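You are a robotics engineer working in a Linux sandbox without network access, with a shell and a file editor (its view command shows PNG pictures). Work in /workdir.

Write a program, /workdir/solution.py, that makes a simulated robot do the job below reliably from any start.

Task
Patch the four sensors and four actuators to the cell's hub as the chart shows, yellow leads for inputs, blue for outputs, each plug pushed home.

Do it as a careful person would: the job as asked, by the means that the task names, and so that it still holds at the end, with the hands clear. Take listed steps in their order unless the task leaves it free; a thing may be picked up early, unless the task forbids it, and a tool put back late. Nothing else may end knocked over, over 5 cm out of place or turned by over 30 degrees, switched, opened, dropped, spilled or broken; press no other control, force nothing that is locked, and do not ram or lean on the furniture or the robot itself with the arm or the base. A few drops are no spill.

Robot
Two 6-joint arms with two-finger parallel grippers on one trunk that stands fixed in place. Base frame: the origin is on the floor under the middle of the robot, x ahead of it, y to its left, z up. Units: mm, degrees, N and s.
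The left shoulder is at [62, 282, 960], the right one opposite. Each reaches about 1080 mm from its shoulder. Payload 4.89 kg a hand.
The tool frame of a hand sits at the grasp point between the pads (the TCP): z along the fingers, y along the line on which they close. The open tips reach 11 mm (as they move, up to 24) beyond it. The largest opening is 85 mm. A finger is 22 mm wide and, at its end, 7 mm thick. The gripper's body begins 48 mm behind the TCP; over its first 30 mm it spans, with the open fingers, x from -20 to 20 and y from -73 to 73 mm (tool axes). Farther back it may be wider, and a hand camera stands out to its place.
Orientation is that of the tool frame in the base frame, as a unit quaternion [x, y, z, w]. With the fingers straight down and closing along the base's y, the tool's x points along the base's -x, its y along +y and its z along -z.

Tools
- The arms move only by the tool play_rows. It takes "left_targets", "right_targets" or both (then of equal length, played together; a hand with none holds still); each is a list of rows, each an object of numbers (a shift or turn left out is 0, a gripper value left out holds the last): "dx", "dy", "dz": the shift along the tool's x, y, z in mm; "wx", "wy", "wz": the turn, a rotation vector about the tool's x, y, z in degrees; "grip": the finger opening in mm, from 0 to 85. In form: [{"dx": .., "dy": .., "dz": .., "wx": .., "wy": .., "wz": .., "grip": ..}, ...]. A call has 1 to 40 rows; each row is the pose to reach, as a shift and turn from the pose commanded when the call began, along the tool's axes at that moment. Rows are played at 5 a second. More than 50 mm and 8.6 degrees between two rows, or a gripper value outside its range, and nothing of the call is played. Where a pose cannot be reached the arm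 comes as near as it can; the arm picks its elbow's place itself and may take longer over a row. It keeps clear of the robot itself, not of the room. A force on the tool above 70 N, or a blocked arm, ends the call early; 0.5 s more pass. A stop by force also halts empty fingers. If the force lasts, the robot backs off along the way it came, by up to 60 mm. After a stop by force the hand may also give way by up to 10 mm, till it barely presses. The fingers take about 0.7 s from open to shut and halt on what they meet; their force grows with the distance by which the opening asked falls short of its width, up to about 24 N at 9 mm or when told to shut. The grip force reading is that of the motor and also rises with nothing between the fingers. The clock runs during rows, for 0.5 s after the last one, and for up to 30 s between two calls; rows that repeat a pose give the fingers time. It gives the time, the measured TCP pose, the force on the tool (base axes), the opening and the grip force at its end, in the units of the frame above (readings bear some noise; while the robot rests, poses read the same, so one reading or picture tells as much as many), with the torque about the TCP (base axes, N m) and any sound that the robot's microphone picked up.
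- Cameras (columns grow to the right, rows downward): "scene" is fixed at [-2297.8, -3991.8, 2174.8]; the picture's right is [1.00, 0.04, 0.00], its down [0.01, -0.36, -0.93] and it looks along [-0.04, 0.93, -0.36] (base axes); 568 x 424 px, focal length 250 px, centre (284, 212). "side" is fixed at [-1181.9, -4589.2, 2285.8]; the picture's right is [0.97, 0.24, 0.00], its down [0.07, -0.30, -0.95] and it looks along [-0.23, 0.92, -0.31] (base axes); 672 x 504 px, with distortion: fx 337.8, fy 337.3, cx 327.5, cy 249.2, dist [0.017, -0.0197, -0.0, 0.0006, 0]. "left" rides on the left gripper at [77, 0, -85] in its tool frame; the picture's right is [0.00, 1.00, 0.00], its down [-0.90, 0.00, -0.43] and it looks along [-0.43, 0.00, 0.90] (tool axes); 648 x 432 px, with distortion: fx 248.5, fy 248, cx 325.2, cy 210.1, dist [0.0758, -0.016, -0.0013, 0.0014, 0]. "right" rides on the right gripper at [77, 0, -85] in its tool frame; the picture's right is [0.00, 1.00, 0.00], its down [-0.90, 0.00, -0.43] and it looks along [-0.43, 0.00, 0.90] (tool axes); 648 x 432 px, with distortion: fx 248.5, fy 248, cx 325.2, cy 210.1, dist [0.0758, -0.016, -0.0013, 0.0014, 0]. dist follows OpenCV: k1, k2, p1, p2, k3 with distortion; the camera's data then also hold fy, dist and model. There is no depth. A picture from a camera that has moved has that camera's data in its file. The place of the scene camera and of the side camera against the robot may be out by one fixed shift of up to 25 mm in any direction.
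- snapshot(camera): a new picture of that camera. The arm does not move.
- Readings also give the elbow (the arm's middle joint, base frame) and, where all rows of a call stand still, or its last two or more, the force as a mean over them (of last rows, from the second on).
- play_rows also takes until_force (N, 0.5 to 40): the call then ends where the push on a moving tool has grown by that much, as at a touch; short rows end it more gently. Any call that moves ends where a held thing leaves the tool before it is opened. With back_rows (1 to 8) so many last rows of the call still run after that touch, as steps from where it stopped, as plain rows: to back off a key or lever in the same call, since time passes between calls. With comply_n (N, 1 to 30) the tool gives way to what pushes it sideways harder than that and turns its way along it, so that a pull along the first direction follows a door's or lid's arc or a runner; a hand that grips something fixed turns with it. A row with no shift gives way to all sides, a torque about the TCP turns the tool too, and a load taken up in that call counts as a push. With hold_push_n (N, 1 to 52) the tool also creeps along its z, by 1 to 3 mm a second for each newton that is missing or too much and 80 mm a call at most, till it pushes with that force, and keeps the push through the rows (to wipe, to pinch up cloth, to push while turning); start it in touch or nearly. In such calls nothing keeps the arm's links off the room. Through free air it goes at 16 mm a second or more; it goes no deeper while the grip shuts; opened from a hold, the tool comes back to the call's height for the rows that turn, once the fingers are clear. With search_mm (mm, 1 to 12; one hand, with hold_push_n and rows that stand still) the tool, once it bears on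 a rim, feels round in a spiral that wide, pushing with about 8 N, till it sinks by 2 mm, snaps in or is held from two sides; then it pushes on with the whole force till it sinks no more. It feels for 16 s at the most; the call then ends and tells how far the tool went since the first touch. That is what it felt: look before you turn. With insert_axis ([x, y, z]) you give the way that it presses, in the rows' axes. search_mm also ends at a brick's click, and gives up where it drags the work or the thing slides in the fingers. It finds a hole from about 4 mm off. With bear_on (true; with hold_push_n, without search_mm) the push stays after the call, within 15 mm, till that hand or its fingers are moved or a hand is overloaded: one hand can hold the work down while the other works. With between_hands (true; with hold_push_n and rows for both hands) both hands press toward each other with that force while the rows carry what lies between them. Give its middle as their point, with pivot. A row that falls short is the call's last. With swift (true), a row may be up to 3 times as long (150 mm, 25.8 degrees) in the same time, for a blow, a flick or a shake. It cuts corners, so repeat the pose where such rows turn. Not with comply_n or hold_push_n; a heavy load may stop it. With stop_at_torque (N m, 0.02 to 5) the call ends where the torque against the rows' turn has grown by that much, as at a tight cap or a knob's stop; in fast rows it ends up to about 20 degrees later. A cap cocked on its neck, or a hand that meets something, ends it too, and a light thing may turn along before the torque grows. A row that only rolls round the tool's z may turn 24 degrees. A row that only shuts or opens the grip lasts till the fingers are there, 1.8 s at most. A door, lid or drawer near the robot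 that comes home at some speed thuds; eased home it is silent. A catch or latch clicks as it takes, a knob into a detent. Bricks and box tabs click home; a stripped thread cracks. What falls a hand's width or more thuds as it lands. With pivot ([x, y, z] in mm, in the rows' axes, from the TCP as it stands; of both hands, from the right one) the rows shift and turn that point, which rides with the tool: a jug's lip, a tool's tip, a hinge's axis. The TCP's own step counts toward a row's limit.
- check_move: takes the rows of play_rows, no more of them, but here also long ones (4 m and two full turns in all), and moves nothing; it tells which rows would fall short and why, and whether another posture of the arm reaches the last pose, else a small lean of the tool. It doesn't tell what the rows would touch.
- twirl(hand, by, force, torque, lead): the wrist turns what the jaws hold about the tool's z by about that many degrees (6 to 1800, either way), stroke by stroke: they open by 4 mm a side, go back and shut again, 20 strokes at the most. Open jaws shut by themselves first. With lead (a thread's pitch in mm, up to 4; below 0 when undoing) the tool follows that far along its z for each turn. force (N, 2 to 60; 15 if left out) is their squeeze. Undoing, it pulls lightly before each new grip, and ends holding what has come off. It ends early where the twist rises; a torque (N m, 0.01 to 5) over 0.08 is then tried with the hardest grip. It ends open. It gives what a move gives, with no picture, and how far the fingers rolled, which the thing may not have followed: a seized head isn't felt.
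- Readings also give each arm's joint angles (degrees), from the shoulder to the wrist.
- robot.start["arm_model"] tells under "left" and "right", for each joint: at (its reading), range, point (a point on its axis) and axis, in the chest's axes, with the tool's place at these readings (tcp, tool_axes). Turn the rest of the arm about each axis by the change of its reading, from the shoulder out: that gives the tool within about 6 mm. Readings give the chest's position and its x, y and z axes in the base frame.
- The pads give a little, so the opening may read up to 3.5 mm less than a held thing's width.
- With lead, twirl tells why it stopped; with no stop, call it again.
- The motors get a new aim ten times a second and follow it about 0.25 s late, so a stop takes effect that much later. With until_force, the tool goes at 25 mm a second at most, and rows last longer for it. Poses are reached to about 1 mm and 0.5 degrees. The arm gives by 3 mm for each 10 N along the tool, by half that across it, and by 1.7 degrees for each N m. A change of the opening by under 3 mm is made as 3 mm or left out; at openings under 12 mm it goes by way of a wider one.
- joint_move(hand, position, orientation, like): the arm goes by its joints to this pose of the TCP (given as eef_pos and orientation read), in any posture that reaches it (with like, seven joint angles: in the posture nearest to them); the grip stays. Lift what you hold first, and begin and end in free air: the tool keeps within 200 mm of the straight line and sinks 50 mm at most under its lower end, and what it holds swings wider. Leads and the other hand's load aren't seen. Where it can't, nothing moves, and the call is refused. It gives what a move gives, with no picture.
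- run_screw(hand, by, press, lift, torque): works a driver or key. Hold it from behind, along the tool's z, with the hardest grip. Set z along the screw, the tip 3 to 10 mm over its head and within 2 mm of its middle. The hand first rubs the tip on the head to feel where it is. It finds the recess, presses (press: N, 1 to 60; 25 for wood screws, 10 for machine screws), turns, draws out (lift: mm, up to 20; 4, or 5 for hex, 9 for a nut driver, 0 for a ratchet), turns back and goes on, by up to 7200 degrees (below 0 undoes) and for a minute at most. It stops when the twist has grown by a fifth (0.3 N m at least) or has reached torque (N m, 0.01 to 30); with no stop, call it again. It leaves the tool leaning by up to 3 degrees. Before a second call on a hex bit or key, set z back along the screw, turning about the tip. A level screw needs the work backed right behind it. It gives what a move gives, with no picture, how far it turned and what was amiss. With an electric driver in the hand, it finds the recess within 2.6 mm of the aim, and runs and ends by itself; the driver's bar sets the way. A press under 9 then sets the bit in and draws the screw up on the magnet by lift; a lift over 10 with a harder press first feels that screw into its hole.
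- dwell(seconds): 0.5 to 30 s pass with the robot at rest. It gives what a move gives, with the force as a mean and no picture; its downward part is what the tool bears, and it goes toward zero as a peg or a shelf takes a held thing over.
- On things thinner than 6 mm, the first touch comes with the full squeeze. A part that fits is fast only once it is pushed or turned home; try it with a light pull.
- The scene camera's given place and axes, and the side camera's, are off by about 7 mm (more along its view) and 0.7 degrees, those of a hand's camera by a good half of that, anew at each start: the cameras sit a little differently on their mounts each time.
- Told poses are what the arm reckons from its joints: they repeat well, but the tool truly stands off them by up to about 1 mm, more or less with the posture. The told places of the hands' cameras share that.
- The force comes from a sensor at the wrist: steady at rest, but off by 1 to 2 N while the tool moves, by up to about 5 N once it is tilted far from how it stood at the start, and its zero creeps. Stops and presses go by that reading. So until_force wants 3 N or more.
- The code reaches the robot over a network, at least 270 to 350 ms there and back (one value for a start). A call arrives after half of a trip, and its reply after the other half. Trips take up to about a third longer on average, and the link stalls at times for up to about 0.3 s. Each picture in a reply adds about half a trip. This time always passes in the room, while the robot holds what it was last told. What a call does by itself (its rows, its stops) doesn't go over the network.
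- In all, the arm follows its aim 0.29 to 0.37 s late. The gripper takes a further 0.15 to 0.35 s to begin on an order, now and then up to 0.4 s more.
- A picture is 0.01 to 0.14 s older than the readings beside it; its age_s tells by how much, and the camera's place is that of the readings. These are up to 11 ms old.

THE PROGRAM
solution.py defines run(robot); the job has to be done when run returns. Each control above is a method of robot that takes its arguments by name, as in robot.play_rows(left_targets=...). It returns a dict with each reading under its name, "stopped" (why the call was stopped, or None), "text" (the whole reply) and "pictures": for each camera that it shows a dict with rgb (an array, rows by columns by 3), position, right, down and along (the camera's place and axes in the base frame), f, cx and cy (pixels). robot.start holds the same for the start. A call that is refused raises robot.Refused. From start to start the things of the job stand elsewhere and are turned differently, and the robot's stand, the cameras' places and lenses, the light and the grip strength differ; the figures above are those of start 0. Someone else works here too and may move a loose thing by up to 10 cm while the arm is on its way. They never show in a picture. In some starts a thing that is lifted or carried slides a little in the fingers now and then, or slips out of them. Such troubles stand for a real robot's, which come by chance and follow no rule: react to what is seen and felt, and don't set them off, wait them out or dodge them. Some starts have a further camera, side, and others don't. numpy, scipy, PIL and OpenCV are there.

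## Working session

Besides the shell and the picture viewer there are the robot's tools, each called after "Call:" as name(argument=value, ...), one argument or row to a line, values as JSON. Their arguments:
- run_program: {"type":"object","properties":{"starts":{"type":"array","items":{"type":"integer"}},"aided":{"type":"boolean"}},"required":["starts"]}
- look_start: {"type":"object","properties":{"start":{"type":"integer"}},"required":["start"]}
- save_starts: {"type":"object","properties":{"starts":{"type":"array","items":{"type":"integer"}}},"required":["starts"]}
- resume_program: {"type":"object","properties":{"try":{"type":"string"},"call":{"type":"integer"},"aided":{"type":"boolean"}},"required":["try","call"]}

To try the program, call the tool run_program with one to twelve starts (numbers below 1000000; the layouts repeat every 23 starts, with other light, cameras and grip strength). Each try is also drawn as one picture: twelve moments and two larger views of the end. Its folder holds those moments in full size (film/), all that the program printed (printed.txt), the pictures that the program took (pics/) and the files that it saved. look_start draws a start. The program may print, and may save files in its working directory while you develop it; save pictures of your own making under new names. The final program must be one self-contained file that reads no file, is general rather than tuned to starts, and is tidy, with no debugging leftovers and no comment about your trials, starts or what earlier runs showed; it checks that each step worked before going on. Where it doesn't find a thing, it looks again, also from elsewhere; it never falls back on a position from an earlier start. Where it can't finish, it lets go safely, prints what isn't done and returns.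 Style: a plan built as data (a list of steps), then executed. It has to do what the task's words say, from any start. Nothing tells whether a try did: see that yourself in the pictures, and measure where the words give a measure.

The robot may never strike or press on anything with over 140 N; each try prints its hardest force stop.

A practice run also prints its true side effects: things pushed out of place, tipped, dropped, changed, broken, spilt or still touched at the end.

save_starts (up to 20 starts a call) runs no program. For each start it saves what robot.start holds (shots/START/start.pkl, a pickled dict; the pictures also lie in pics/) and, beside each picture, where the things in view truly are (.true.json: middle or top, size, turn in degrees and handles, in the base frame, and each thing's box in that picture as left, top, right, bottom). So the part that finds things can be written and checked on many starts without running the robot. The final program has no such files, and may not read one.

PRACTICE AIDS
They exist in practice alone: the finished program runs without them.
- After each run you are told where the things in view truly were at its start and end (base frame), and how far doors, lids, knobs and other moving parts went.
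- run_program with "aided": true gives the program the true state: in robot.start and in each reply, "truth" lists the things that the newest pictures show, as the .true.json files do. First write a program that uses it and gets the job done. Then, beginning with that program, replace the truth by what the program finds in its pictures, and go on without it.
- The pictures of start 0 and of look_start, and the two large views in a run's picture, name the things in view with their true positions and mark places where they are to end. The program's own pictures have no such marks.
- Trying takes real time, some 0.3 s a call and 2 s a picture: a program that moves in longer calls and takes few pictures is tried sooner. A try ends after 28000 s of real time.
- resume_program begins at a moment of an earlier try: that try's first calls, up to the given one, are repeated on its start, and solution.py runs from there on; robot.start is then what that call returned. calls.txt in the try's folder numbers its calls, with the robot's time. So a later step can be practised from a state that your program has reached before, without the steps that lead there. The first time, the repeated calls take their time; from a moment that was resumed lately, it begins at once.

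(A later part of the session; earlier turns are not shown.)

Call:
run_program(
  starts=[0,1,2,3,6,8,13,17,18,20,21,22],
  aided=true,
)

```text
start 0: the program ran to its end; ended at 123 s after 78 calls; force stops 0; side effects: io yellow a is still touched; io yellow b is still touched; picture: runs/008_start0/film.png
truly, at the start (base frame, mm): yellow lead middle [809.0, 137.0, 743.0]; yellow plug middle [652.0, 137.0, 746.0], turned -89.0 degrees; yellow lead middle [880.0, 202.0, 743.0]; yellow plug middle [723.0, 197.0, 746.0], turned -91.0 degrees; yellow plug middle [1036.0, 207.0, 746.0], turned -91.0 degrees; yellow lead middle [735.0, 188.0, 745.0]; yellow plug middle [641.0, 213.0, 747.0], turned -75.0 degrees; yellow plug middle [665.0, 150.0, 746.0], turned 78.0 degrees; yellow lead middle [802.0, 302.0, 743.0]; yellow plug middle [647.0, 328.0, 746.0], turned -99.0 degrees; yellow plug middle [957.0, 279.0, 746.0], turned -99.0 degrees; blue lead middle [799.0, -318.0, 743.0]; blue plug middle [643.0, -323.0, 746.0], turned -88.0 degrees; blue plug middle [956.0, -314.0, 746.0], turned -88.0 degrees; blue lead middle [793.0, -350.0, 743.0]; blue plug middle [636.0, -355.0, 746.0], turned -88.0 degrees
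truly, at the end (base frame, mm): yellow lead middle [809.0, 137.0, 743.0]; yellow plug middle [966.0, 130.0, 746.0], turned -93.0 degrees; yellow lead middle [880.0, 203.0, 743.0]; yellow plug middle [1036.0, 207.0, 747.0], turned -91.0 degrees; yellow lead middle [857.0, -18.0, 1030.0]; yellow plug middle [796.0, 30.0, 972.0], turned 145.0 degrees; yellow plug middle [856.0, -90.0, 972.0], turned 147.0 degrees; blue lead middle [799.0, -318.0, 743.0]; blue plug middle [643.0, -323.0, 746.0], turned -88.0 degrees; blue plug middle [956.0, -314.0, 746.0], turned -88.0 degrees; blue lead middle [793.0, -350.0, 743.0]; blue plug middle [636.0, -355.0, 746.0], turned -88.0 degrees; blue plug middle [950.0, -346.0, 746.0], turned -88.0 degrees; blue lead middle [788.0, -392.0, 743.0]; blue plug middle [631.0, -400.0, 746.0], turned -88.0 degrees; blue plug middle [944.0, -387.0, 746.0], turned -88.0 degrees
truly, parts that move: brown spares box lid turns from 90 (shut) to 0 (open) degrees: 0 at the start, 0 to 0 on the way, 0 at the end; brown spares box lid flap turns from 90 (shut) to 0 (open) degrees: 0 at the start, 0 to 0 on the way, 0 at the end; brown spares box right lid wing turns from 90 (shut) to 0 (open) degrees: 0 at the start, 0 to 0 on the way, 0 at the end; brown spares box left lid wing turns from 90 (shut) to 0 (open) degrees: 0 at the start, 0 to 0 on the way, 0 at the end
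cal left [825.9 -89.2 778.1] [0.   0.   0.13] [-4.74 -0.02  3.74 -0.05  0.2  -0.22] True (75, np.float64(0.14180676645818835), np.float64(2.0101106694419286))
cal right [826.  -90.1 778.6] [0.   0.   0.09] [-0.29 -0.88 -0.01 -0.03  0.01 -0.1 ] True (76, np.float64(0.12346118365013581), np.float64(2.1861951927367045))
picked 12.9
hang catchB [720. 190. 850.] [713.0, 167.0, 846.0] 1
hang catchA [720. 190. 850.] [698.0, 194.0, 842.0] 5
carry 101.5 [('left', [1.0, 0.0, 19.0], 5, 12.9), ('right', [1.0, 1.0, 19.0], 2, 12.9)] None []
carry 103.4 [('left', [1.0, 0.0, 19.0], 5, 12.9), ('right', [1.0, 0.0, 19.0], 2, 12.9)] None []
carry 105.8 [('left', [1.0, 0.0, 20.0], 5, 12.9), ('right', [0.0, -0.0, 19.0], 2, 12.9)] None []
carry 108.4 [('left', [1.0, -0.0, 19.0], 5, 12.9), ('right', [1.0, 0.0, 19.0], 2, 12.9)] None []
carry 110.2 [('left', [1.0, -0.0, 20.0], 5, 12.9), ('right', [0.0, 0.0, 19.0], 2, 12.9)] None []
carry 112.1 [('left', [1.0, 0.0, 20.0], 5, 12.9), ('right', [1.0, 0.0, 19.0], 2, 12.9)] None []
carry 113.7 [('left', [1.0, 0.0, 19.0], 5, 12.9), ('right', [0.0, 0.0, 19.0], 2, 12.9)] None []
carry 115.6 [('left', [1.0, 0.0, 19.0], 5, 12.9), ('right', [1.0, -0.0, 19.0], 2, 12.9)] None []
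carry 117.0 [('left', [0.0, 0.0, 19.0], 5, 12.9), ('right', [0.0, -0.0, 19.0], 2, 12.9)] None []
carry 118.6 [('left', [1.0, -0.0, 19.0], 5, 12.9), ('right', [0.0, -0.0, 19.0], 2, 12.9)] None []
carry 120.3 [('left', [1.0, 0.0, 19.0], 5, 12.9), ('right', [1.0, 1.0, 19.0], 2, 12.9)] None []
carry 122.2 [('left', [0.0, -0.0, 19.0], 5, 12.9), ('right', [1.0, 0.0, 19.0], 2, 12.9)] None []

start 1: the program ran to its end; ended at 139 s after 78 calls; force stops 0; side effects: io yellow a is still touched; io yellow b is still touched; picture: runs/008_start1/film.png
truly, at the start (base frame, mm): yellow lead middle [815.0, 132.0, 743.0]; yellow plug middle [659.0, 123.0, 746.0], turned -86.0 degrees; yellow plug middle [972.0, 143.0, 746.0], turned -86.0 degrees; yellow lead middle [843.0, 173.0, 743.0]; yellow plug middle [687.0, 162.0, 746.0], turned -86.0 degrees; yellow plug middle [999.0, 186.0, 746.0], turned -86.0 degrees; yellow lead middle [791.0, 262.0, 744.0]; yellow plug middle [641.0, 216.0, 746.0], turned -73.0 degrees; yellow plug middle [940.0, 310.0, 747.0], turned -72.0 degrees; yellow lead middle [862.0, 296.0, 743.0]; yellow plug middle [713.0, 344.0, 746.0], turned -108.0 degrees; yellow plug middle [1011.0, 249.0, 746.0], turned -108.0 degrees; blue lead middle [804.0, -303.0, 743.0]; blue plug middle [648.0, -307.0, 746.0], turned -89.0 degrees; blue plug middle [961.0, -300.0, 746.0], turned -89.0 degrees; blue lead middle [886.0, -460.0, 745.0]
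truly, at the end (base frame, mm): yellow lead middle [815.0, 132.0, 743.0]; yellow plug middle [659.0, 123.0, 746.0], turned -86.0 degrees; yellow plug middle [972.0, 143.0, 746.0], turned -86.0 degrees; yellow lead middle [843.0, 173.0, 743.0]; yellow plug middle [687.0, 162.0, 746.0], turned -86.0 degrees; yellow plug middle [999.0, 186.0, 746.0], turned -86.0 degrees; yellow lead middle [751.0, 256.0, 743.0]; yellow plug middle [601.0, 214.0, 747.0], turned -79.0 degrees; yellow plug middle [896.0, 316.0, 747.0], turned -65.0 degrees; yellow lead middle [859.0, -18.0, 1027.0]; yellow plug middle [796.0, 29.0, 971.0], turned 143.0 degrees; yellow plug middle [855.0, -89.0, 971.0], turned 150.0 degrees; blue lead middle [804.0, -303.0, 743.0]; blue plug middle [648.0, -307.0, 746.0], turned -89.0 degrees; blue plug middle [961.0, -300.0, 746.0], turned -89.0 degrees; blue lead middle [886.0, -460.0, 745.0]
truly, parts that move: brown spares box lid flap turns from 90 (shut) to 0 (open) degrees: 0 at the start, 0 to 0 on the way, 0 at the end
cal left [825.4 -90.7 778.3] [ 0.    0.   -0.08] [-1.81 -1.66 -1.6   0.12  0.08 -0.07] True (75, np.float64(0.1662496333715069), np.float64(2.1470694080610997))
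cal right [825.9 -90.4 778.5] [ 0.  0. -0.] [-2.88 -2.28  2.21  0.06 -0.22 -0.3 ] True (74, np.float64(0.16867504717750137), np.float64(2.1501343316303974))
picked 12.7
hang catchB [720. 190. 850.] [715.0, 169.0, 848.0] 1
hang catchA [720. 190. 850.] [698.0, 194.0, 842.0] 3
carry 112.0 [('left', [1.0, 0.0, 20.0], 3, 12.7), ('right', [1.0, -0.0, 19.0], 1, 12.7)] None []
carry 114.1 [('left', [1.0, -0.0, 20.0], 4, 12.7), ('right', [1.0, 0.0, 19.0], 1, 12.7)] None []
carry 116.6 [('left', [1.0, 0.0, 20.0], 3, 12.7), ('right', [1.0, 0.0, 19.0], 1, 12.7)] None []
carry 119.6 [('left', [1.0, 0.0, 19.0], 4, 12.7), ('right', [1.0, 0.0, 19.0], 0, 12.7)] None []
carry 121.6 [('left', [0.0, -0.0, 20.0], 3, 12.7), ('right', [1.0, 0.0, 19.0], 1, 12.7)] None []
carry 123.9 [('left', [0.0, -0.0, 20.0], 4, 12.7), ('right', [1.0, 0.0, 20.0], 1, 12.7)] None []
carry 125.6 [('left', [0.0, 0.0, 20.0], 3, 12.7), ('right', [1.0, 0.0, 19.0], 1, 12.7)] None []
carry 128.4 [('left', [0.0, 0.0, 20.0], 3, 12.7), ('right', [1.0, 0.0, 18.0], 1, 12.7)] None []
carry 130.9 [('left', [1.0, 1.0, 20.0], 4, 12.7), ('right', [1.0, 0.0, 20.0], 1, 12.7)] None []
carry 132.6 [('left', [1.0, 0.0, 20.0], 4, 12.7), ('right', [0.0, 0.0, 19.0], 0, 12.7)] None []
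carry 134.3 [('left', [1.0, -0.0, 20.0], 3, 12.7), ('right', [1.0, -0.0, 19.0], 1, 12.7)] None []
carry 137.1 [('left', [1.0, -0.0, 20.0], 3, 12.7), ('right', [2.0, 0.0, 20.0], 1, 12.7)] None []

start 2: the program ran to its end; ended at 127 s after 78 calls; force stops 0; side effects: io blue a is still touched; io blue b is still touched; picture: runs/008_start2/film.png
truly, at the start (base frame, mm): yellow lead middle [825.0, 235.0, 743.0]; yellow plug middle [668.0, 236.0, 746.0], turned -90.0 degrees; yellow plug middle [982.0, 236.0, 746.0], turned -90.0 degrees; yellow lead middle [791.0, 275.0, 743.0]; yellow plug middle [634.0, 274.0, 746.0], turned -89.0 degrees; yellow plug middle [947.0, 278.0, 746.0], turned -89.0 degrees; yellow lead middle [835.0, 313.0, 743.0]; yellow plug middle [678.0, 317.0, 746.0], turned -91.0 degrees; yellow plug middle [992.0, 311.0, 746.0], turned -91.0 degrees; yellow lead middle [812.0, 399.0, 743.0]; yellow plug middle [661.0, 358.0, 746.0], turned -74.0 degrees; yellow plug middle [963.0, 442.0, 746.0], turned -74.0 degrees; blue lead middle [895.0, -198.0, 743.0]; blue plug middle [739.0, -215.0, 746.0], turned -84.0 degrees; blue plug middle [1049.0, -170.0, 746.0], turned -74.0 degrees; blue lead middle [825.0, -227.0, 743.0]
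truly, at the end (base frame, mm): yellow lead middle [825.0, 235.0, 743.0]; yellow plug middle [668.0, 236.0, 746.0], turned -90.0 degrees; yellow plug middle [982.0, 236.0, 746.0], turned -90.0 degrees; yellow lead middle [791.0, 275.0, 743.0]; yellow plug middle [634.0, 274.0, 746.0], turned -89.0 degrees; yellow plug middle [947.0, 278.0, 746.0], turned -89.0 degrees; yellow lead middle [835.0, 313.0, 743.0]; yellow plug middle [678.0, 317.0, 746.0], turned -91.0 degrees; yellow plug middle [992.0, 311.0, 746.0], turned -91.0 degrees; yellow lead middle [812.0, 399.0, 743.0]; yellow plug middle [661.0, 358.0, 746.0], turned -74.0 degrees; blue lead middle [895.0, -198.0, 743.0]; blue plug middle [1049.0, -171.0, 747.0], turned -76.0 degrees; blue lead middle [860.0, -61.0, 1028.0]; blue plug middle [796.0, -111.0, 972.0], turned 35.0 degrees; blue plug middle [857.0, 10.0, 972.0], turned 33.0 degrees
cal left [826.4   9.8 779.1] [0.   0.   0.15] [ 1.21 -2.93 -9.05  0.17 -0.01 -0.  ] True (74, np.float64(0.1510645530252604), np.float64(1.8872369779122948))
cal right [825.6   9.9 779.9] [ 0.    0.   -0.12] [ 0.61 -0.21  6.24 -0.35  0.08  0.23] True (73, np.float64(0.12595900265063165), np.float64(2.078692211342286))
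picked 12.9
hang catchB [ 720. -270.  850.] [714.0, -251.0, 848.0] 1
hang catchA [ 720. -270.  850.] [699.0, -276.0, 841.0] 4
carry 103.6 [('right', [1.0, -1.0, 20.0], 4, 12.9), ('left', [0.0, 0.0, 20.0], 0, 12.9)] None []
carry 105.7 [('right', [2.0, -0.0, 20.0], 4, 12.9), ('left', [0.0, -0.0, 19.0], 0, 12.9)] None []
carry 108.2 [('right', [1.0, -0.0, 20.0], 4, 12.9), ('left', [1.0, 0.0, 20.0], 0, 12.9)] None []
carry 110.9 [('right', [2.0, -0.0, 20.0], 4, 12.9), ('left', [0.0, -0.0, 20.0], 1, 12.9)] None []
carry 112.8 [('right', [2.0, -1.0, 20.0], 4, 12.9), ('left', [0.0, 0.0, 20.0], 0, 12.9)] None []
carry 115.0 [('right', [1.0, -1.0, 20.0], 4, 12.9), ('left', [0.0, 0.0, 20.0], 1, 12.9)] None []
carry 116.7 [('right', [2.0, -1.0, 20.0], 4, 12.9), ('left', [0.0, -0.0, 20.0], 0, 12.9)] None []
carry 118.7 [('right', [2.0, -1.0, 20.0], 4, 12.9), ('left', [1.0, 0.0, 20.0], 0, 12.9)] None []
carry 120.3 [('right', [2.0, -0.0, 20.0], 4, 12.9), ('left', [0.0, 0.0, 20.0], 0, 12.9)] None []
carry 122.0 [('right', [1.0, -1.0, 20.0], 4, 12.9), ('left', [1.0, 0.0, 20.0], 0, 12.9)] None []
carry 123.7 [('right', [1.0, -0.0, 20.0], 4, 12.9), ('left', [0.0, -0.0, 20.0], 0, 12.9)] None []
carry 125.7 [('right', [2.0, -1.0, 19.0], 4, 12.9), ('left', [0.0, 0.0, 20.0], 0, 12.9)] None []

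start 3: the program ran to its end; ended at 127 s after 78 calls; force stops 0; side effects: io yellow a is still touched; io yellow b is still touched; picture: runs/008_start3/film.png
truly, at the start (base frame, mm): yellow lead middle [811.0, 223.0, 743.0]; yellow plug middle [655.0, 231.0, 746.0], turned -92.0 degrees; yellow plug middle [968.0, 218.0, 746.0], turned -92.0 degrees; yellow lead middle [797.0, 262.0, 743.0]; yellow plug middle [641.0, 262.0, 746.0], turned -90.0 degrees; yellow plug middle [954.0, 263.0, 746.0], turned -90.0 degrees; yellow lead middle [882.0, 311.0, 743.0]; yellow plug middle [726.0, 297.0, 746.0], turned -84.0 degrees; yellow plug middle [1038.0, 328.0, 746.0], turned -84.0 degrees; yellow lead middle [817.0, 352.0, 743.0]; yellow plug middle [661.0, 370.0, 746.0], turned -96.0 degrees; yellow plug middle [973.0, 336.0, 746.0], turned -96.0 degrees; blue lead middle [789.0, -198.0, 743.0]; blue plug middle [633.0, -191.0, 746.0], turned -93.0 degrees; blue plug middle [946.0, -207.0, 746.0], turned -93.0 degrees; blue lead middle [816.0, -249.0, 743.0]
truly, at the end (base frame, mm): yellow lead middle [811.0, 223.0, 743.0]; yellow plug middle [968.0, 218.0, 746.0], turned -92.0 degrees; yellow lead middle [797.0, 262.0, 743.0]; yellow plug middle [954.0, 263.0, 746.0], turned -90.0 degrees; yellow lead middle [882.0, 311.0, 743.0]; yellow plug middle [1038.0, 327.0, 747.0], turned -85.0 degrees; yellow lead middle [859.0, 82.0, 1030.0]; yellow plug middle [797.0, 131.0, 972.0], turned 146.0 degrees; yellow plug middle [858.0, 9.0, 973.0], turned 146.0 degrees; blue lead middle [789.0, -198.0, 743.0]; blue plug middle [633.0, -191.0, 746.0], turned -93.0 degrees; blue plug middle [946.0, -207.0, 746.0], turned -93.0 degrees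; blue lead middle [816.0, -249.0, 743.0]; blue plug middle [660.0, -257.0, 746.0], turned -88.0 degrees; blue plug middle [973.0, -244.0, 746.0], turned -88.0 degrees; blue lead middle [872.0, -300.0, 743.0]
truly, parts that move: brown spares box lid flap turns from 90 (shut) to 0 (open) degrees: 0 at the start, 0 to 0 on the way, 0 at the end; brown spares box right lid wing turns from 90 (shut) to 0 (open) degrees: 0 at the start, 0 to 0 on the way, 0 at the end; brown spares box lid turns from 90 (shut) to 0 (open) degrees: 0 at the start, 0 to 0 on the way, 0 at the end; brown spares box left lid wing turns from 90 (shut) to 0 (open) degrees: 0 at the start, 0 to 0 on the way, 0 at the end
cal left [825.6   9.4 778.6] [ 0.    0.   -0.03] [ 0.38  1.38 -4.75  0.01  0.11  0.05] True (75, np.float64(0.14590096198679703), np.float64(1.9387508954166606))
cal right [826.6   9.8 778.2] [0.   0.   0.05] [-0.41 -0.48  2.2   0.1  -0.    0.2 ] True (75, np.float64(0.1459015273144928), np.float64(2.454771438067098))
picked 12.8
hang catchB [720. 290. 850.] [714.0, 270.0, 849.0] 1
hang catchA [720. 290. 850.] [700.0, 297.0, 844.0] 4
carry 101.5 [('left', [1.0, 0.0, 20.0], 4, 12.8), ('right', [-0.0, -1.0, 20.0], 1, 12.8)] None []
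carry 103.5 [('left', [1.0, -0.0, 20.0], 4, 12.8), ('right', [-0.0, -1.0, 19.0], 1, 12.8)] None []
carry 105.8 [('left', [1.0, 0.0, 20.0], 4, 12.8), ('right', [0.0, -1.0, 20.0], 1, 12.8)] None []
carry 108.4 [('left', [1.0, -0.0, 19.0], 4, 12.8), ('right', [0.0, -1.0, 19.0], 1, 12.8)] None []
carry 110.2 [('left', [1.0, -0.0, 19.0], 4, 12.8), ('right', [-0.0, -0.0, 20.0], 1, 12.8)] None []
carry 112.2 [('left', [1.0, 1.0, 20.0], 4, 12.8), ('right', [-0.0, -1.0, 20.0], 1, 12.8)] None []
carry 113.8 [('left', [1.0, 0.0, 20.0], 4, 12.8), ('right', [-0.0, -1.0, 20.0], 1, 12.8)] None []
carry 116.5 [('left', [1.0, 0.0, 19.0], 4, 12.8), ('right', [-1.0, -1.0, 19.0], 1, 12.8)] None []
carry 118.8 [('left', [1.0, -0.0, 20.0], 4, 12.8), ('right', [-1.0, -1.0, 20.0], 1, 12.8)] None []
carry 121.3 [('left', [2.0, 0.0, 20.0], 4, 12.8), ('right', [-1.0, -1.0, 20.0], 1, 12.8)] None []
carry 123.0 [('left', [1.0, 1.0, 20.0], 4, 12.8), ('right', [-0.0, -1.0, 20.0], 1, 12.8)] None []
carry 125.7 [('left', [1.0, 1.0, 20.0], 4, 12.8), ('right', [-0.0, -0.0, 20.0], 1, 12.8)] None []

start 6: the program ran to its end; ended at 128 s after 78 calls; force stops 0; side effects: io blue a is still touched; io blue b is still touched; picture: runs/008_start6/film.png
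truly, at the start (base frame, mm): yellow lead middle [906.0, 292.0, 744.0]; yellow plug middle [751.0, 312.0, 746.0], turned -96.0 degrees; yellow plug middle [1062.0, 273.0, 746.0], turned -95.0 degrees; yellow lead middle [823.0, 287.0, 743.0]; yellow plug middle [668.0, 265.0, 746.0], turned -85.0 degrees; yellow plug middle [978.0, 310.0, 746.0], turned -86.0 degrees; yellow lead middle [798.0, 348.0, 743.0]; yellow plug middle [641.0, 343.0, 746.0], turned -88.0 degrees; yellow plug middle [954.0, 355.0, 746.0], turned -88.0 degrees; yellow lead middle [844.0, 402.0, 743.0]; yellow plug middle [688.0, 410.0, 746.0], turned -93.0 degrees; yellow plug middle [1001.0, 395.0, 746.0], turned -93.0 degrees; blue lead middle [813.0, -155.0, 743.0]; blue plug middle [656.0, -159.0, 746.0], turned -89.0 degrees; blue plug middle [970.0, -153.0, 746.0], turned -89.0 degrees; blue lead middle [820.0, -202.0, 743.0]
truly, at the end (base frame, mm): yellow lead middle [906.0, 292.0, 744.0]; yellow plug middle [751.0, 312.0, 746.0], turned -96.0 degrees; yellow plug middle [1062.0, 273.0, 746.0], turned -95.0 degrees; yellow lead middle [823.0, 287.0, 743.0]; yellow plug middle [668.0, 265.0, 746.0], turned -85.0 degrees; yellow plug middle [978.0, 310.0, 746.0], turned -86.0 degrees; yellow lead middle [798.0, 348.0, 743.0]; yellow plug middle [641.0, 343.0, 746.0], turned -88.0 degrees; yellow plug middle [954.0, 355.0, 746.0], turned -88.0 degrees; yellow lead middle [844.0, 402.0, 743.0]; yellow plug middle [688.0, 410.0, 746.0], turned -93.0 degrees; yellow plug middle [1001.0, 395.0, 746.0], turned -93.0 degrees; blue lead middle [812.0, -159.0, 743.0]; blue plug middle [969.0, -154.0, 747.0], turned -84.0 degrees; blue lead middle [817.0, -188.0, 743.0]; blue plug middle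 [973.0, -198.0, 747.0], turned -101.0 degrees
cal left [825.2  58.5 778.9] [0.   0.   0.05] [-1.42  0.15 -4.43 -0.29  0.32 -0.42] True (75, np.float64(0.18791162633286262), np.float64(1.7353185064041554))
cal right [825.8  60.4 778.3] [0.   0.   0.04] [-1.73  2.21 -8.26  0.11  0.53 -0.02] True (76, np.float64(0.15002893768298975), np.float64(2.267729281302053))
SHORT right [988.94801385  57.         994.96734337] ['right hand out of reach, approached as far as the arm can: row 12 (row 12: joint 3 at its end (1 is at the shoulder); short by 21.0 mm and 8.0 degrees)']
picked 12.9
hang catchB [ 720. -220.  850.] [745.0, -209.0, 847.0] 5
hang catchA [ 720. -220.  850.] [722.0, -254.0, 747.0] 90
carry 102.1 [('right', [146.0, -249.0, 216.0], 90, 13.2), ('left', [-15.0, -195.0, 329.0], 90, 12.9)] None []
carry 104.2 [('right', [142.0, -173.0, 267.0], 90, 13.2), ('left', [65.0, -143.0, 323.0], 90, 12.9)] None []
carry 106.6 [('right', [49.0, -253.0, 260.0], 90, 13.2), ('left', [-53.0, -95.0, 330.0], 90, 12.9)] None []
carry 109.2 [('right', [151.0, -194.0, 188.0], 90, 12.9), ('left', [24.0, -202.0, 279.0], 90, 12.9)] None []
carry 110.9 [('right', [145.0, -251.0, 216.0], 90, 12.9), ('left', [-15.0, -199.0, 328.0], 90, 12.9)] None []
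carry 113.1 [('right', [143.0, -174.0, 268.0], 90, 12.9), ('left', [59.0, -142.0, 326.0], 90, 12.9)] None []
carry 114.7 [('right', [48.0, -255.0, 261.0], 90, 12.9), ('left', [-52.0, -95.0, 331.0], 90, 12.9)] None []
carry 117.4 [('right', [154.0, -194.0, 188.0], 90, 12.9), ('left', [21.0, -204.0, 278.0], 90, 12.9)] None []
carry 119.7 [('right', [150.0, -251.0, 213.0], 90, 12.9), ('left', [-16.0, -198.0, 330.0], 90, 12.9)] None []
carry 122.3 [('right', [142.0, -176.0, 267.0], 90, 12.9), ('left', [61.0, -143.0, 325.0], 90, 12.9)] None []
carry 123.9 [('right', [49.0, -255.0, 261.0], 90, 12.9), ('left', [-52.0, -97.0, 331.0], 90, 12.9)] None []
carry 126.6 [('right', [152.0, -194.0, 188.0], 90, 12.9), ('left', [22.0, -203.0, 278.0], 90, 12.9)] None []

start 8: the program ran to its end; ended at 127 s after 78 calls; force stops 0; side effects: io blue a is still touched; io blue b is still touched; picture: runs/008_start8/film.png
truly, at the start (base frame, mm): yellow lead middle [856.0, 213.0, 743.0]; yellow plug middle [702.0, 236.0, 746.0], turned -99.0 degrees; yellow lead middle [793.0, 259.0, 743.0]; yellow plug middle [637.0, 263.0, 746.0], turned -91.0 degrees; yellow plug middle [950.0, 257.0, 746.0], turned -91.0 degrees; yellow lead middle [811.0, 356.0, 745.0]; yellow plug middle [664.0, 409.0, 746.0], turned -107.0 degrees; yellow plug middle [959.0, 305.0, 746.0], turned -110.0 degrees; yellow lead middle [827.0, 384.0, 743.0]; yellow plug middle [675.0, 349.0, 746.0], turned -82.0 degrees; yellow plug middle [978.0, 427.0, 746.0], turned -77.0 degrees; blue lead middle [812.0, -209.0, 743.0]; blue plug middle [655.0, -210.0, 746.0], turned -90.0 degrees; blue plug middle [969.0, -209.0, 746.0], turned -90.0 degrees; blue lead middle [812.0, -286.0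, 744.0]; blue plug middle [660.0, -247.0, 746.0], turned -111.0 degrees
truly, at the end (base frame, mm): yellow lead middle [856.0, 213.0, 743.0]; yellow plug middle [702.0, 236.0, 746.0], turned -99.0 degrees; yellow plug middle [1011.0, 188.0, 746.0], turned -104.0 degrees; yellow lead middle [793.0, 259.0, 743.0]; yellow plug middle [637.0, 263.0, 746.0], turned -91.0 degrees; yellow plug middle [950.0, 257.0, 746.0], turned -91.0 degrees; yellow lead middle [811.0, 356.0, 745.0]; yellow plug middle [664.0, 409.0, 746.0], turned -107.0 degrees; yellow plug middle [959.0, 305.0, 746.0], turned -110.0 degrees; yellow lead middle [827.0, 384.0, 743.0]; yellow plug middle [675.0, 349.0, 746.0], turned -82.0 degrees; blue lead middle [811.0, -206.0, 743.0]; blue plug middle [968.0, -202.0, 747.0], turned -89.0 degrees; blue lead middle [805.0, -187.0, 758.0]; blue plug middle [949.0, -217.0, 748.0], turned 62.0 degrees; blue lead middle [823.0, -93.0, 862.0]
cal left [825.8   8.9 779.6] [0.   0.   0.15] [ 0.95 -1.21  2.01 -0.19  0.13  0.2 ] True (75, np.float64(0.19622063944018342), np.float64(2.208552694296259))
cal right [825.9   9.6 778.1] [0.   0.   0.09] [ 0.45 -3.32  2.83 -0.63  0.25 -0.2 ] True (74, np.float64(0.1761482024049883), np.float64(2.1409415530986564))
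picked 12.8
hang catchB [ 720. -270.  850.] [718.0, -251.0, 848.0] 3
hang catchA [ 720. -270.  850.] [733.0, -308.0, 747.0] 90
carry 102.8 [('right', [165.0, -235.0, 200.0], 86, 13.2), ('left', [1.0, -214.0, 317.0], 86, 12.8)] None []
carry 104.8 [('right', [159.0, -158.0, 258.0], 86, 13.2), ('left', [65.0, -145.0, 323.0], 90, 12.8)] None []
carry 107.2 [('right', [66.0, -239.0, 248.0], 90, 13.2), ('left', [-35.0, -113.0, 319.0], 90, 12.8)] None []
carry 109.8 [('right', [170.0, -179.0, 175.0], 86, 13.2), ('left', [23.0, -202.0, 277.0], 90, 12.8)] None []
carry 111.5 [('right', [165.0, -236.0, 203.0], 86, 13.2), ('left', [-16.0, -195.0, 329.0], 90, 12.8)] None []
carry 113.5 [('right', [156.0, -159.0, 258.0], 87, 13.2), ('left', [61.0, -141.0, 325.0], 90, 12.8)] None []
carry 116.0 [('right', [67.0, -238.0, 248.0], 86, 13.2), ('left', [-36.0, -111.0, 318.0], 86, 12.8)] None []
carry 118.8 [('right', [168.0, -182.0, 174.0], 86, 13.2), ('left', [23.0, -201.0, 278.0], 90, 12.8)] None []
carry 120.3 [('right', [162.0, -236.0, 204.0], 86, 13.2), ('left', [-1.0, -214.0, 317.0], 86, 12.8)] None []
carry 122.0 [('right', [162.0, -158.0, 255.0], 87, 13.2), ('left', [61.0, -143.0, 324.0], 90, 12.8)] None []
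carry 123.7 [('right', [63.0, -239.0, 250.0], 87, 12.8), ('left', [-35.0, -110.0, 319.0], 87, 12.8)] None []
carry 125.8 [('right', [168.0, -181.0, 175.0], 85, 12.8), ('left', [23.0, -200.0, 278.0], 90, 12.8)] None []

start 13: the program ran to its end; ended at 125 s after 78 calls; force stops 0; side effects: io yellow a is still touched; io yellow b is still touched; picture: runs/008_start13/film.png
truly, at the start (base frame, mm): yellow lead middle [897.0, 259.0, 746.0]; yellow plug middle [756.0, 322.0, 750.0], turned -118.0 degrees; yellow plug middle [1050.0, 246.0, 746.0], turned -83.0 degrees; yellow lead middle [779.0, 389.0, 746.0]; yellow plug middle [733.0, 245.0, 746.0], turned -38.0 degrees; yellow plug middle [760.0, 540.0, 749.0], turned 18.0 degrees; yellow lead middle [802.0, 315.0, 743.0]; yellow plug middle [646.0, 324.0, 746.0], turned -93.0 degrees; yellow plug middle [959.0, 303.0, 746.0], turned -94.0 degrees; yellow lead middle [781.0, 395.0, 743.0]; yellow plug middle [624.0, 392.0, 746.0], turned -89.0 degrees; yellow plug middle [938.0, 400.0, 746.0], turned -89.0 degrees; blue lead middle [782.0, -199.0, 743.0]; blue plug middle [625.0, -199.0, 746.0], turned -90.0 degrees; blue plug middle [939.0, -201.0, 746.0], turned -90.0 degrees; blue lead middle [785.0, -258.0, 743.0]
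truly, at the end (base frame, mm): yellow lead middle [905.0, 281.0, 744.0]; yellow plug middle [752.0, 312.0, 747.0], turned -100.0 degrees; yellow plug middle [1059.0, 248.0, 747.0], turned -103.0 degrees; yellow lead middle [788.0, 385.0, 746.0]; yellow plug middle [742.0, 239.0, 747.0], turned -34.0 degrees; yellow plug middle [773.0, 536.0, 750.0], turned 21.0 degrees; yellow lead middle [802.0, 316.0, 743.0]; yellow plug middle [646.0, 323.0, 747.0], turned -92.0 degrees; yellow plug middle [959.0, 302.0, 747.0], turned -96.0 degrees; yellow lead middle [857.0, 83.0, 1032.0]; yellow plug middle [797.0, 130.0, 972.0], turned 152.0 degrees; yellow plug middle [856.0, 11.0, 972.0], turned 148.0 degrees; blue lead middle [782.0, -199.0, 743.0]; blue plug middle [625.0, -199.0, 746.0], turned -90.0 degrees; blue plug middle [939.0, -201.0, 746.0], turned -90.0 degrees; blue lead middle [785.0, -258.0, 743.0]
cal left [826.8   9.4 778.9] [ 0.    0.   -0.09] [-0.58 -0.5   3.06 -0.19 -0.14  0.16] True (75, np.float64(0.183968779242349), np.float64(2.480843656014798))
cal right [825.4  10.3 778.9] [ 0.   0.  -0.1] [ 2.41 -3.28 -0.49 -0.59  0.35  0.05] True (74, np.float64(0.15131853345292257), np.float64(2.191123745157796))
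SHORT left [ 720.          338.26115907 1139.        ] []
picked 12.8
hang catchB [720. 290. 850.] [726.0, 270.0, 845.0] 2
hang catchA [720. 290. 850.] [694.0, 296.0, 842.0] 4
carry 103.0 [('left', [-0.0, -0.0, 19.0], 4, 12.8), ('right', [1.0, -1.0, 19.0], 2, 12.8)] None []
carry 104.9 [('left', [1.0, -0.0, 20.0], 4, 12.8), ('right', [0.0, -0.0, 19.0], 2, 12.8)] None []
carry 107.2 [('left', [1.0, -0.0, 19.0], 4, 12.8), ('right', [1.0, -0.0, 19.0], 2, 12.8)] None []
carry 109.8 [('left', [1.0, 0.0, 19.0], 3, 12.8), ('right', [1.0, -0.0, 19.0], 2, 12.8)] None []
carry 111.5 [('left', [1.0, 0.0, 19.0], 4, 12.8), ('right', [-0.0, -0.0, 19.0], 2, 12.8)] None []
carry 113.6 [('left', [1.0, 0.0, 20.0], 4, 12.8), ('right', [0.0, -1.0, 19.0], 3, 12.8)] None []
carry 115.2 [('left', [-0.0, 0.0, 20.0], 3, 12.8), ('right', [-0.0, -0.0, 19.0], 2, 12.8)] None []
carry 117.1 [('left', [1.0, -0.0, 19.0], 4, 12.8), ('right', [1.0, -0.0, 20.0], 2, 12.8)] None []
carry 118.4 [('left', [0.0, -0.0, 20.0], 4, 12.8), ('right', [1.0, -1.0, 19.0], 2, 12.8)] None []
carry 120.1 [('left', [1.0, 0.0, 20.0], 4, 12.8), ('right', [0.0, -0.0, 19.0], 2, 12.8)] None []
carry 121.7 [('left', [-0.0, 0.0, 19.0], 4, 12.8), ('right', [0.0, 0.0, 19.0], 2, 12.8)] None []
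carry 123.6 [('left', [0.0, -1.0, 20.0], 4, 12.8), ('right', [0.0, -0.0, 19.0], 2, 12.8)] None []

start 17: the program ran to its end; ended at 132 s after 78 calls; force stops 0; side effects: io blue a is still touched; io blue b is still touched; io blue a is still touched; picture: runs/008_start17/film.png
truly, at the start (base frame, mm): yellow lead middle [823.0, 320.0, 743.0]; yellow plug middle [666.0, 322.0, 746.0], turned -91.0 degrees; yellow plug middle [980.0, 319.0, 746.0], turned -91.0 degrees; yellow lead middle [813.0, 368.0, 743.0]; yellow plug middle [657.0, 380.0, 746.0], turned -94.0 degrees; yellow plug middle [969.0, 359.0, 746.0], turned -94.0 degrees; yellow lead middle [885.0, 435.0, 744.0]; yellow plug middle [739.0, 493.0, 747.0], turned -111.0 degrees; yellow plug middle [1032.0, 381.0, 746.0], turned -110.0 degrees; yellow lead middle [798.0, 458.0, 743.0]; yellow plug middle [643.0, 436.0, 746.0], turned -85.0 degrees; yellow plug middle [952.0, 487.0, 746.0], turned -82.0 degrees; blue lead middle [829.0, -117.0, 743.0]; blue plug middle [672.0, -116.0, 746.0], turned -91.0 degrees; blue plug middle [986.0, -121.0, 746.0], turned -91.0 degrees; blue lead middle [797.0, -160.0, 743.0]
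truly, at the end (base frame, mm): yellow lead middle [823.0, 320.0, 743.0]; yellow plug middle [666.0, 322.0, 746.0], turned -91.0 degrees; yellow plug middle [980.0, 319.0, 746.0], turned -91.0 degrees; yellow lead middle [813.0, 368.0, 743.0]; yellow plug middle [657.0, 380.0, 746.0], turned -94.0 degrees; yellow plug middle [969.0, 359.0, 746.0], turned -94.0 degrees; yellow lead middle [885.0, 435.0, 744.0]; yellow plug middle [739.0, 493.0, 747.0], turned -111.0 degrees; yellow plug middle [1032.0, 381.0, 746.0], turned -110.0 degrees; yellow lead middle [798.0, 458.0, 743.0]; yellow plug middle [643.0, 436.0, 746.0], turned -85.0 degrees; yellow plug middle [952.0, 487.0, 746.0], turned -82.0 degrees; blue lead middle [857.0, 23.0, 869.0]; blue plug middle [800.0, -3.0, 970.0], turned -20.0 degrees; blue plug middle [882.0, -63.0, 761.0], turned -87.0 degrees; blue lead middle [775.0, 7.0, 773.0]
cal left [825.2 110.1 778.6] [ 0.    0.   -0.05] [ 0.71  1.53 -1.61 -0.06  0.19 -0.39] True (76, np.float64(0.19581313157388536), np.float64(1.9224274113250885))
cal right [825.8 110.1 778.2] [ 0.    0.   -0.05] [-1.61 -5.36 12.2  -0.1  -0.15  0.02] True (76, np.float64(0.1618531073147551), np.float64(2.42652919169268))
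SHORT right [987.94801385 107.         994.96734337] ['right hand out of reach, approached as far as the arm can: row 9 (row 9: joint 3 at its end (1 is at the shoulder); short by 21.0 mm and 8.0 degrees)']
picked 12.9
hang catchB [ 720. -170.  850.] [718.0, -149.0, 848.0] 2
hang catchA [ 720. -170.  850.] [672.0, -116.0, 746.0] 90
carry 108.6 [('right', [-5.0, -1.0, 26.0], 88, 13.3), ('left', [40.0, -118.0, -7.0], 88, 12.9)] None []
carry 110.6 [('right', [-5.0, -1.0, 26.0], 88, 13.3), ('left', [39.0, -116.0, -5.0], 88, 12.9)] None ['heard: thud']
carry 113.0 [('right', [-6.0, -0.0, 26.0], 88, 13.3), ('left', [40.0, -117.0, -6.0], 88, 12.9)] None []
carry 115.6 [('right', [-5.0, -1.0, 26.0], 88, 13.3), ('left', [41.0, -117.0, -6.0], 88, 12.9)] None []
carry 117.4 [('right', [-5.0, -1.0, 26.0], 88, 13.3), ('left', [40.0, -116.0, -5.0], 88, 12.9)] None []
carry 119.4 [('right', [-5.0, -0.0, 26.0], 88, 12.9), ('left', [40.0, -118.0, -5.0], 88, 12.9)] None []
carry 121.1 [('right', [-5.0, -0.0, 26.0], 88, 12.9), ('left', [40.0, -116.0, -6.0], 88, 12.9)] None []
carry 123.8 [('right', [-6.0, -1.0, 26.0], 88, 12.9), ('left', [40.0, -115.0, -5.0], 88, 12.9)] None []
carry 126.1 [('right', [-5.0, -0.0, 25.0], 88, 12.9), ('left', [40.0, -116.0, -7.0], 88, 12.9)] None []
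carry 127.6 [('right', [-5.0, -0.0, 26.0], 88, 12.9), ('left', [40.0, -116.0, -5.0], 88, 12.9)] None []
carry 129.3 [('right', [-5.0, -0.0, 26.0], 88, 12.9), ('left', [41.0, -117.0, -7.0], 88, 12.9)] None []
carry 131.1 [('right', [-5.0, -0.0, 26.0], 88, 12.9), ('left', [39.0, -117.0, -6.0], 88, 12.9)] None []

start 18: the program ran to its end; ended at 132 s after 78 calls; force stops 0; side effects: io blue a is still touched; io blue b is still touched; picture: runs/008_start18/film.png
truly, at the start (base frame, mm): yellow lead middle [789.0, 146.0, 744.0]; yellow plug middle [633.0, 147.0, 746.0], turned -91.0 degrees; yellow plug middle [946.0, 147.0, 747.0], turned -92.0 degrees; yellow lead middle [858.0, 145.0, 743.0]; yellow plug middle [705.0, 177.0, 746.0], turned -99.0 degrees; yellow plug middle [1011.0, 114.0, 746.0], turned -100.0 degrees; yellow lead middle [794.0, 214.0, 743.0]; yellow plug middle [637.0, 203.0, 746.0], turned -86.0 degrees; yellow plug middle [950.0, 227.0, 746.0], turned -86.0 degrees; yellow lead middle [912.0, 266.0, 743.0]; yellow plug middle [758.0, 293.0, 746.0], turned -100.0 degrees; yellow plug middle [1067.0, 241.0, 746.0], turned -100.0 degrees; blue lead middle [817.0, -303.0, 743.0]; blue plug middle [660.0, -308.0, 746.0], turned -89.0 degrees; blue plug middle [974.0, -300.0, 746.0], turned -89.0 degrees; blue lead middle [796.0, -359.0, 743.0]
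truly, at the end (base frame, mm): yellow lead middle [789.0, 146.0, 744.0]; yellow plug middle [633.0, 147.0, 746.0], turned -91.0 degrees; yellow plug middle [946.0, 147.0, 747.0], turned -92.0 degrees; yellow lead middle [858.0, 145.0, 743.0]; yellow plug middle [705.0, 177.0, 746.0], turned -99.0 degrees; yellow plug middle [1011.0, 114.0, 746.0], turned -100.0 degrees; yellow lead middle [794.0, 214.0, 743.0]; yellow plug middle [637.0, 203.0, 746.0], turned -86.0 degrees; yellow plug middle [950.0, 227.0, 746.0], turned -86.0 degrees; yellow lead middle [912.0, 266.0, 743.0]; yellow plug middle [758.0, 293.0, 746.0], turned -100.0 degrees; yellow plug middle [1067.0, 241.0, 746.0], turned -100.0 degrees; blue lead middle [817.0, -297.0, 743.0]; blue plug middle [973.0, -298.0, 747.0], turned -95.0 degrees; blue lead middle [790.0, -342.0, 743.0]; blue plug middle [946.0, -355.0, 747.0], turned -102.0 degrees
cal left [826.5 -90.3 779. ] [ 0.    0.   -0.05] [ 3.69 -4.33  0.52 -0.7   0.19 -0.37] True (74, np.float64(0.1346488473446925), np.float64(2.17349601394082))
cal right [825.4 -90.3 778.5] [ 0.    0.   -0.12] [-1.41  0.43 -2.29 -0.13 -0.02 -0.57] True (74, np.float64(0.11004350447423406), np.float64(2.500425766059408))
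picked 12.8
SHORT left [ 644.36646553 -342.47164474  904.74739931] []
hang catchB [ 720. -370.  850.] [721.0, -348.0, 847.0] 2
hang catchA [ 720. -370.  850.] [653.0, -399.0, 747.0] 90
carry 105.6 [('right', [141.0, -253.0, 218.0], 90, 12.8), ('left', [-20.0, -192.0, 330.0], 90, 12.8)] None []
carry 107.6 [('right', [187.0, -169.0, 239.0], 90, 12.8), ('left', [59.0, -136.0, 329.0], 90, 12.8)] None []
carry 110.0 [('right', [93.0, -254.0, 227.0], 90, 12.8), ('left', [-55.0, -88.0, 334.0], 90, 12.8)] None []
carry 113.5 [('right', [147.0, -195.0, 193.0], 90, 12.8), ('left', [20.0, -197.0, 281.0], 90, 12.8)] None []
carry 116.3 [('right', [144.0, -254.0, 217.0], 90, 12.8), ('left', [-17.0, -192.0, 331.0], 90, 12.8)] None []
carry 118.4 [('right', [186.0, -173.0, 236.0], 90, 12.8), ('left', [56.0, -136.0, 327.0], 90, 12.8)] None []
carry 120.1 [('right', [96.0, -248.0, 230.0], 90, 12.8), ('left', [-55.0, -90.0, 334.0], 90, 12.8)] None []
carry 122.8 [('right', [146.0, -197.0, 192.0], 90, 12.8), ('left', [18.0, -195.0, 281.0], 90, 12.8)] None []
carry 125.1 [('right', [143.0, -252.0, 219.0], 90, 12.8), ('left', [-18.0, -194.0, 330.0], 90, 12.8)] None []
carry 126.7 [('right', [188.0, -171.0, 236.0], 90, 12.8), ('left', [57.0, -137.0, 328.0], 90, 12.8)] None []
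carry 128.4 [('right', [93.0, -251.0, 229.0], 90, 12.8), ('left', [-54.0, -87.0, 334.0], 90, 12.8)] None []
carry 130.5 [('right', [148.0, -197.0, 191.0], 90, 12.8), ('left', [19.0, -196.0, 281.0], 90, 12.8)] None []

start 20: the program ran to its end; ended at 133 s after 78 calls; force stops 0; side effects: io yellow a is still touched; io yellow b is still touched; picture: runs/008_start20/film.png
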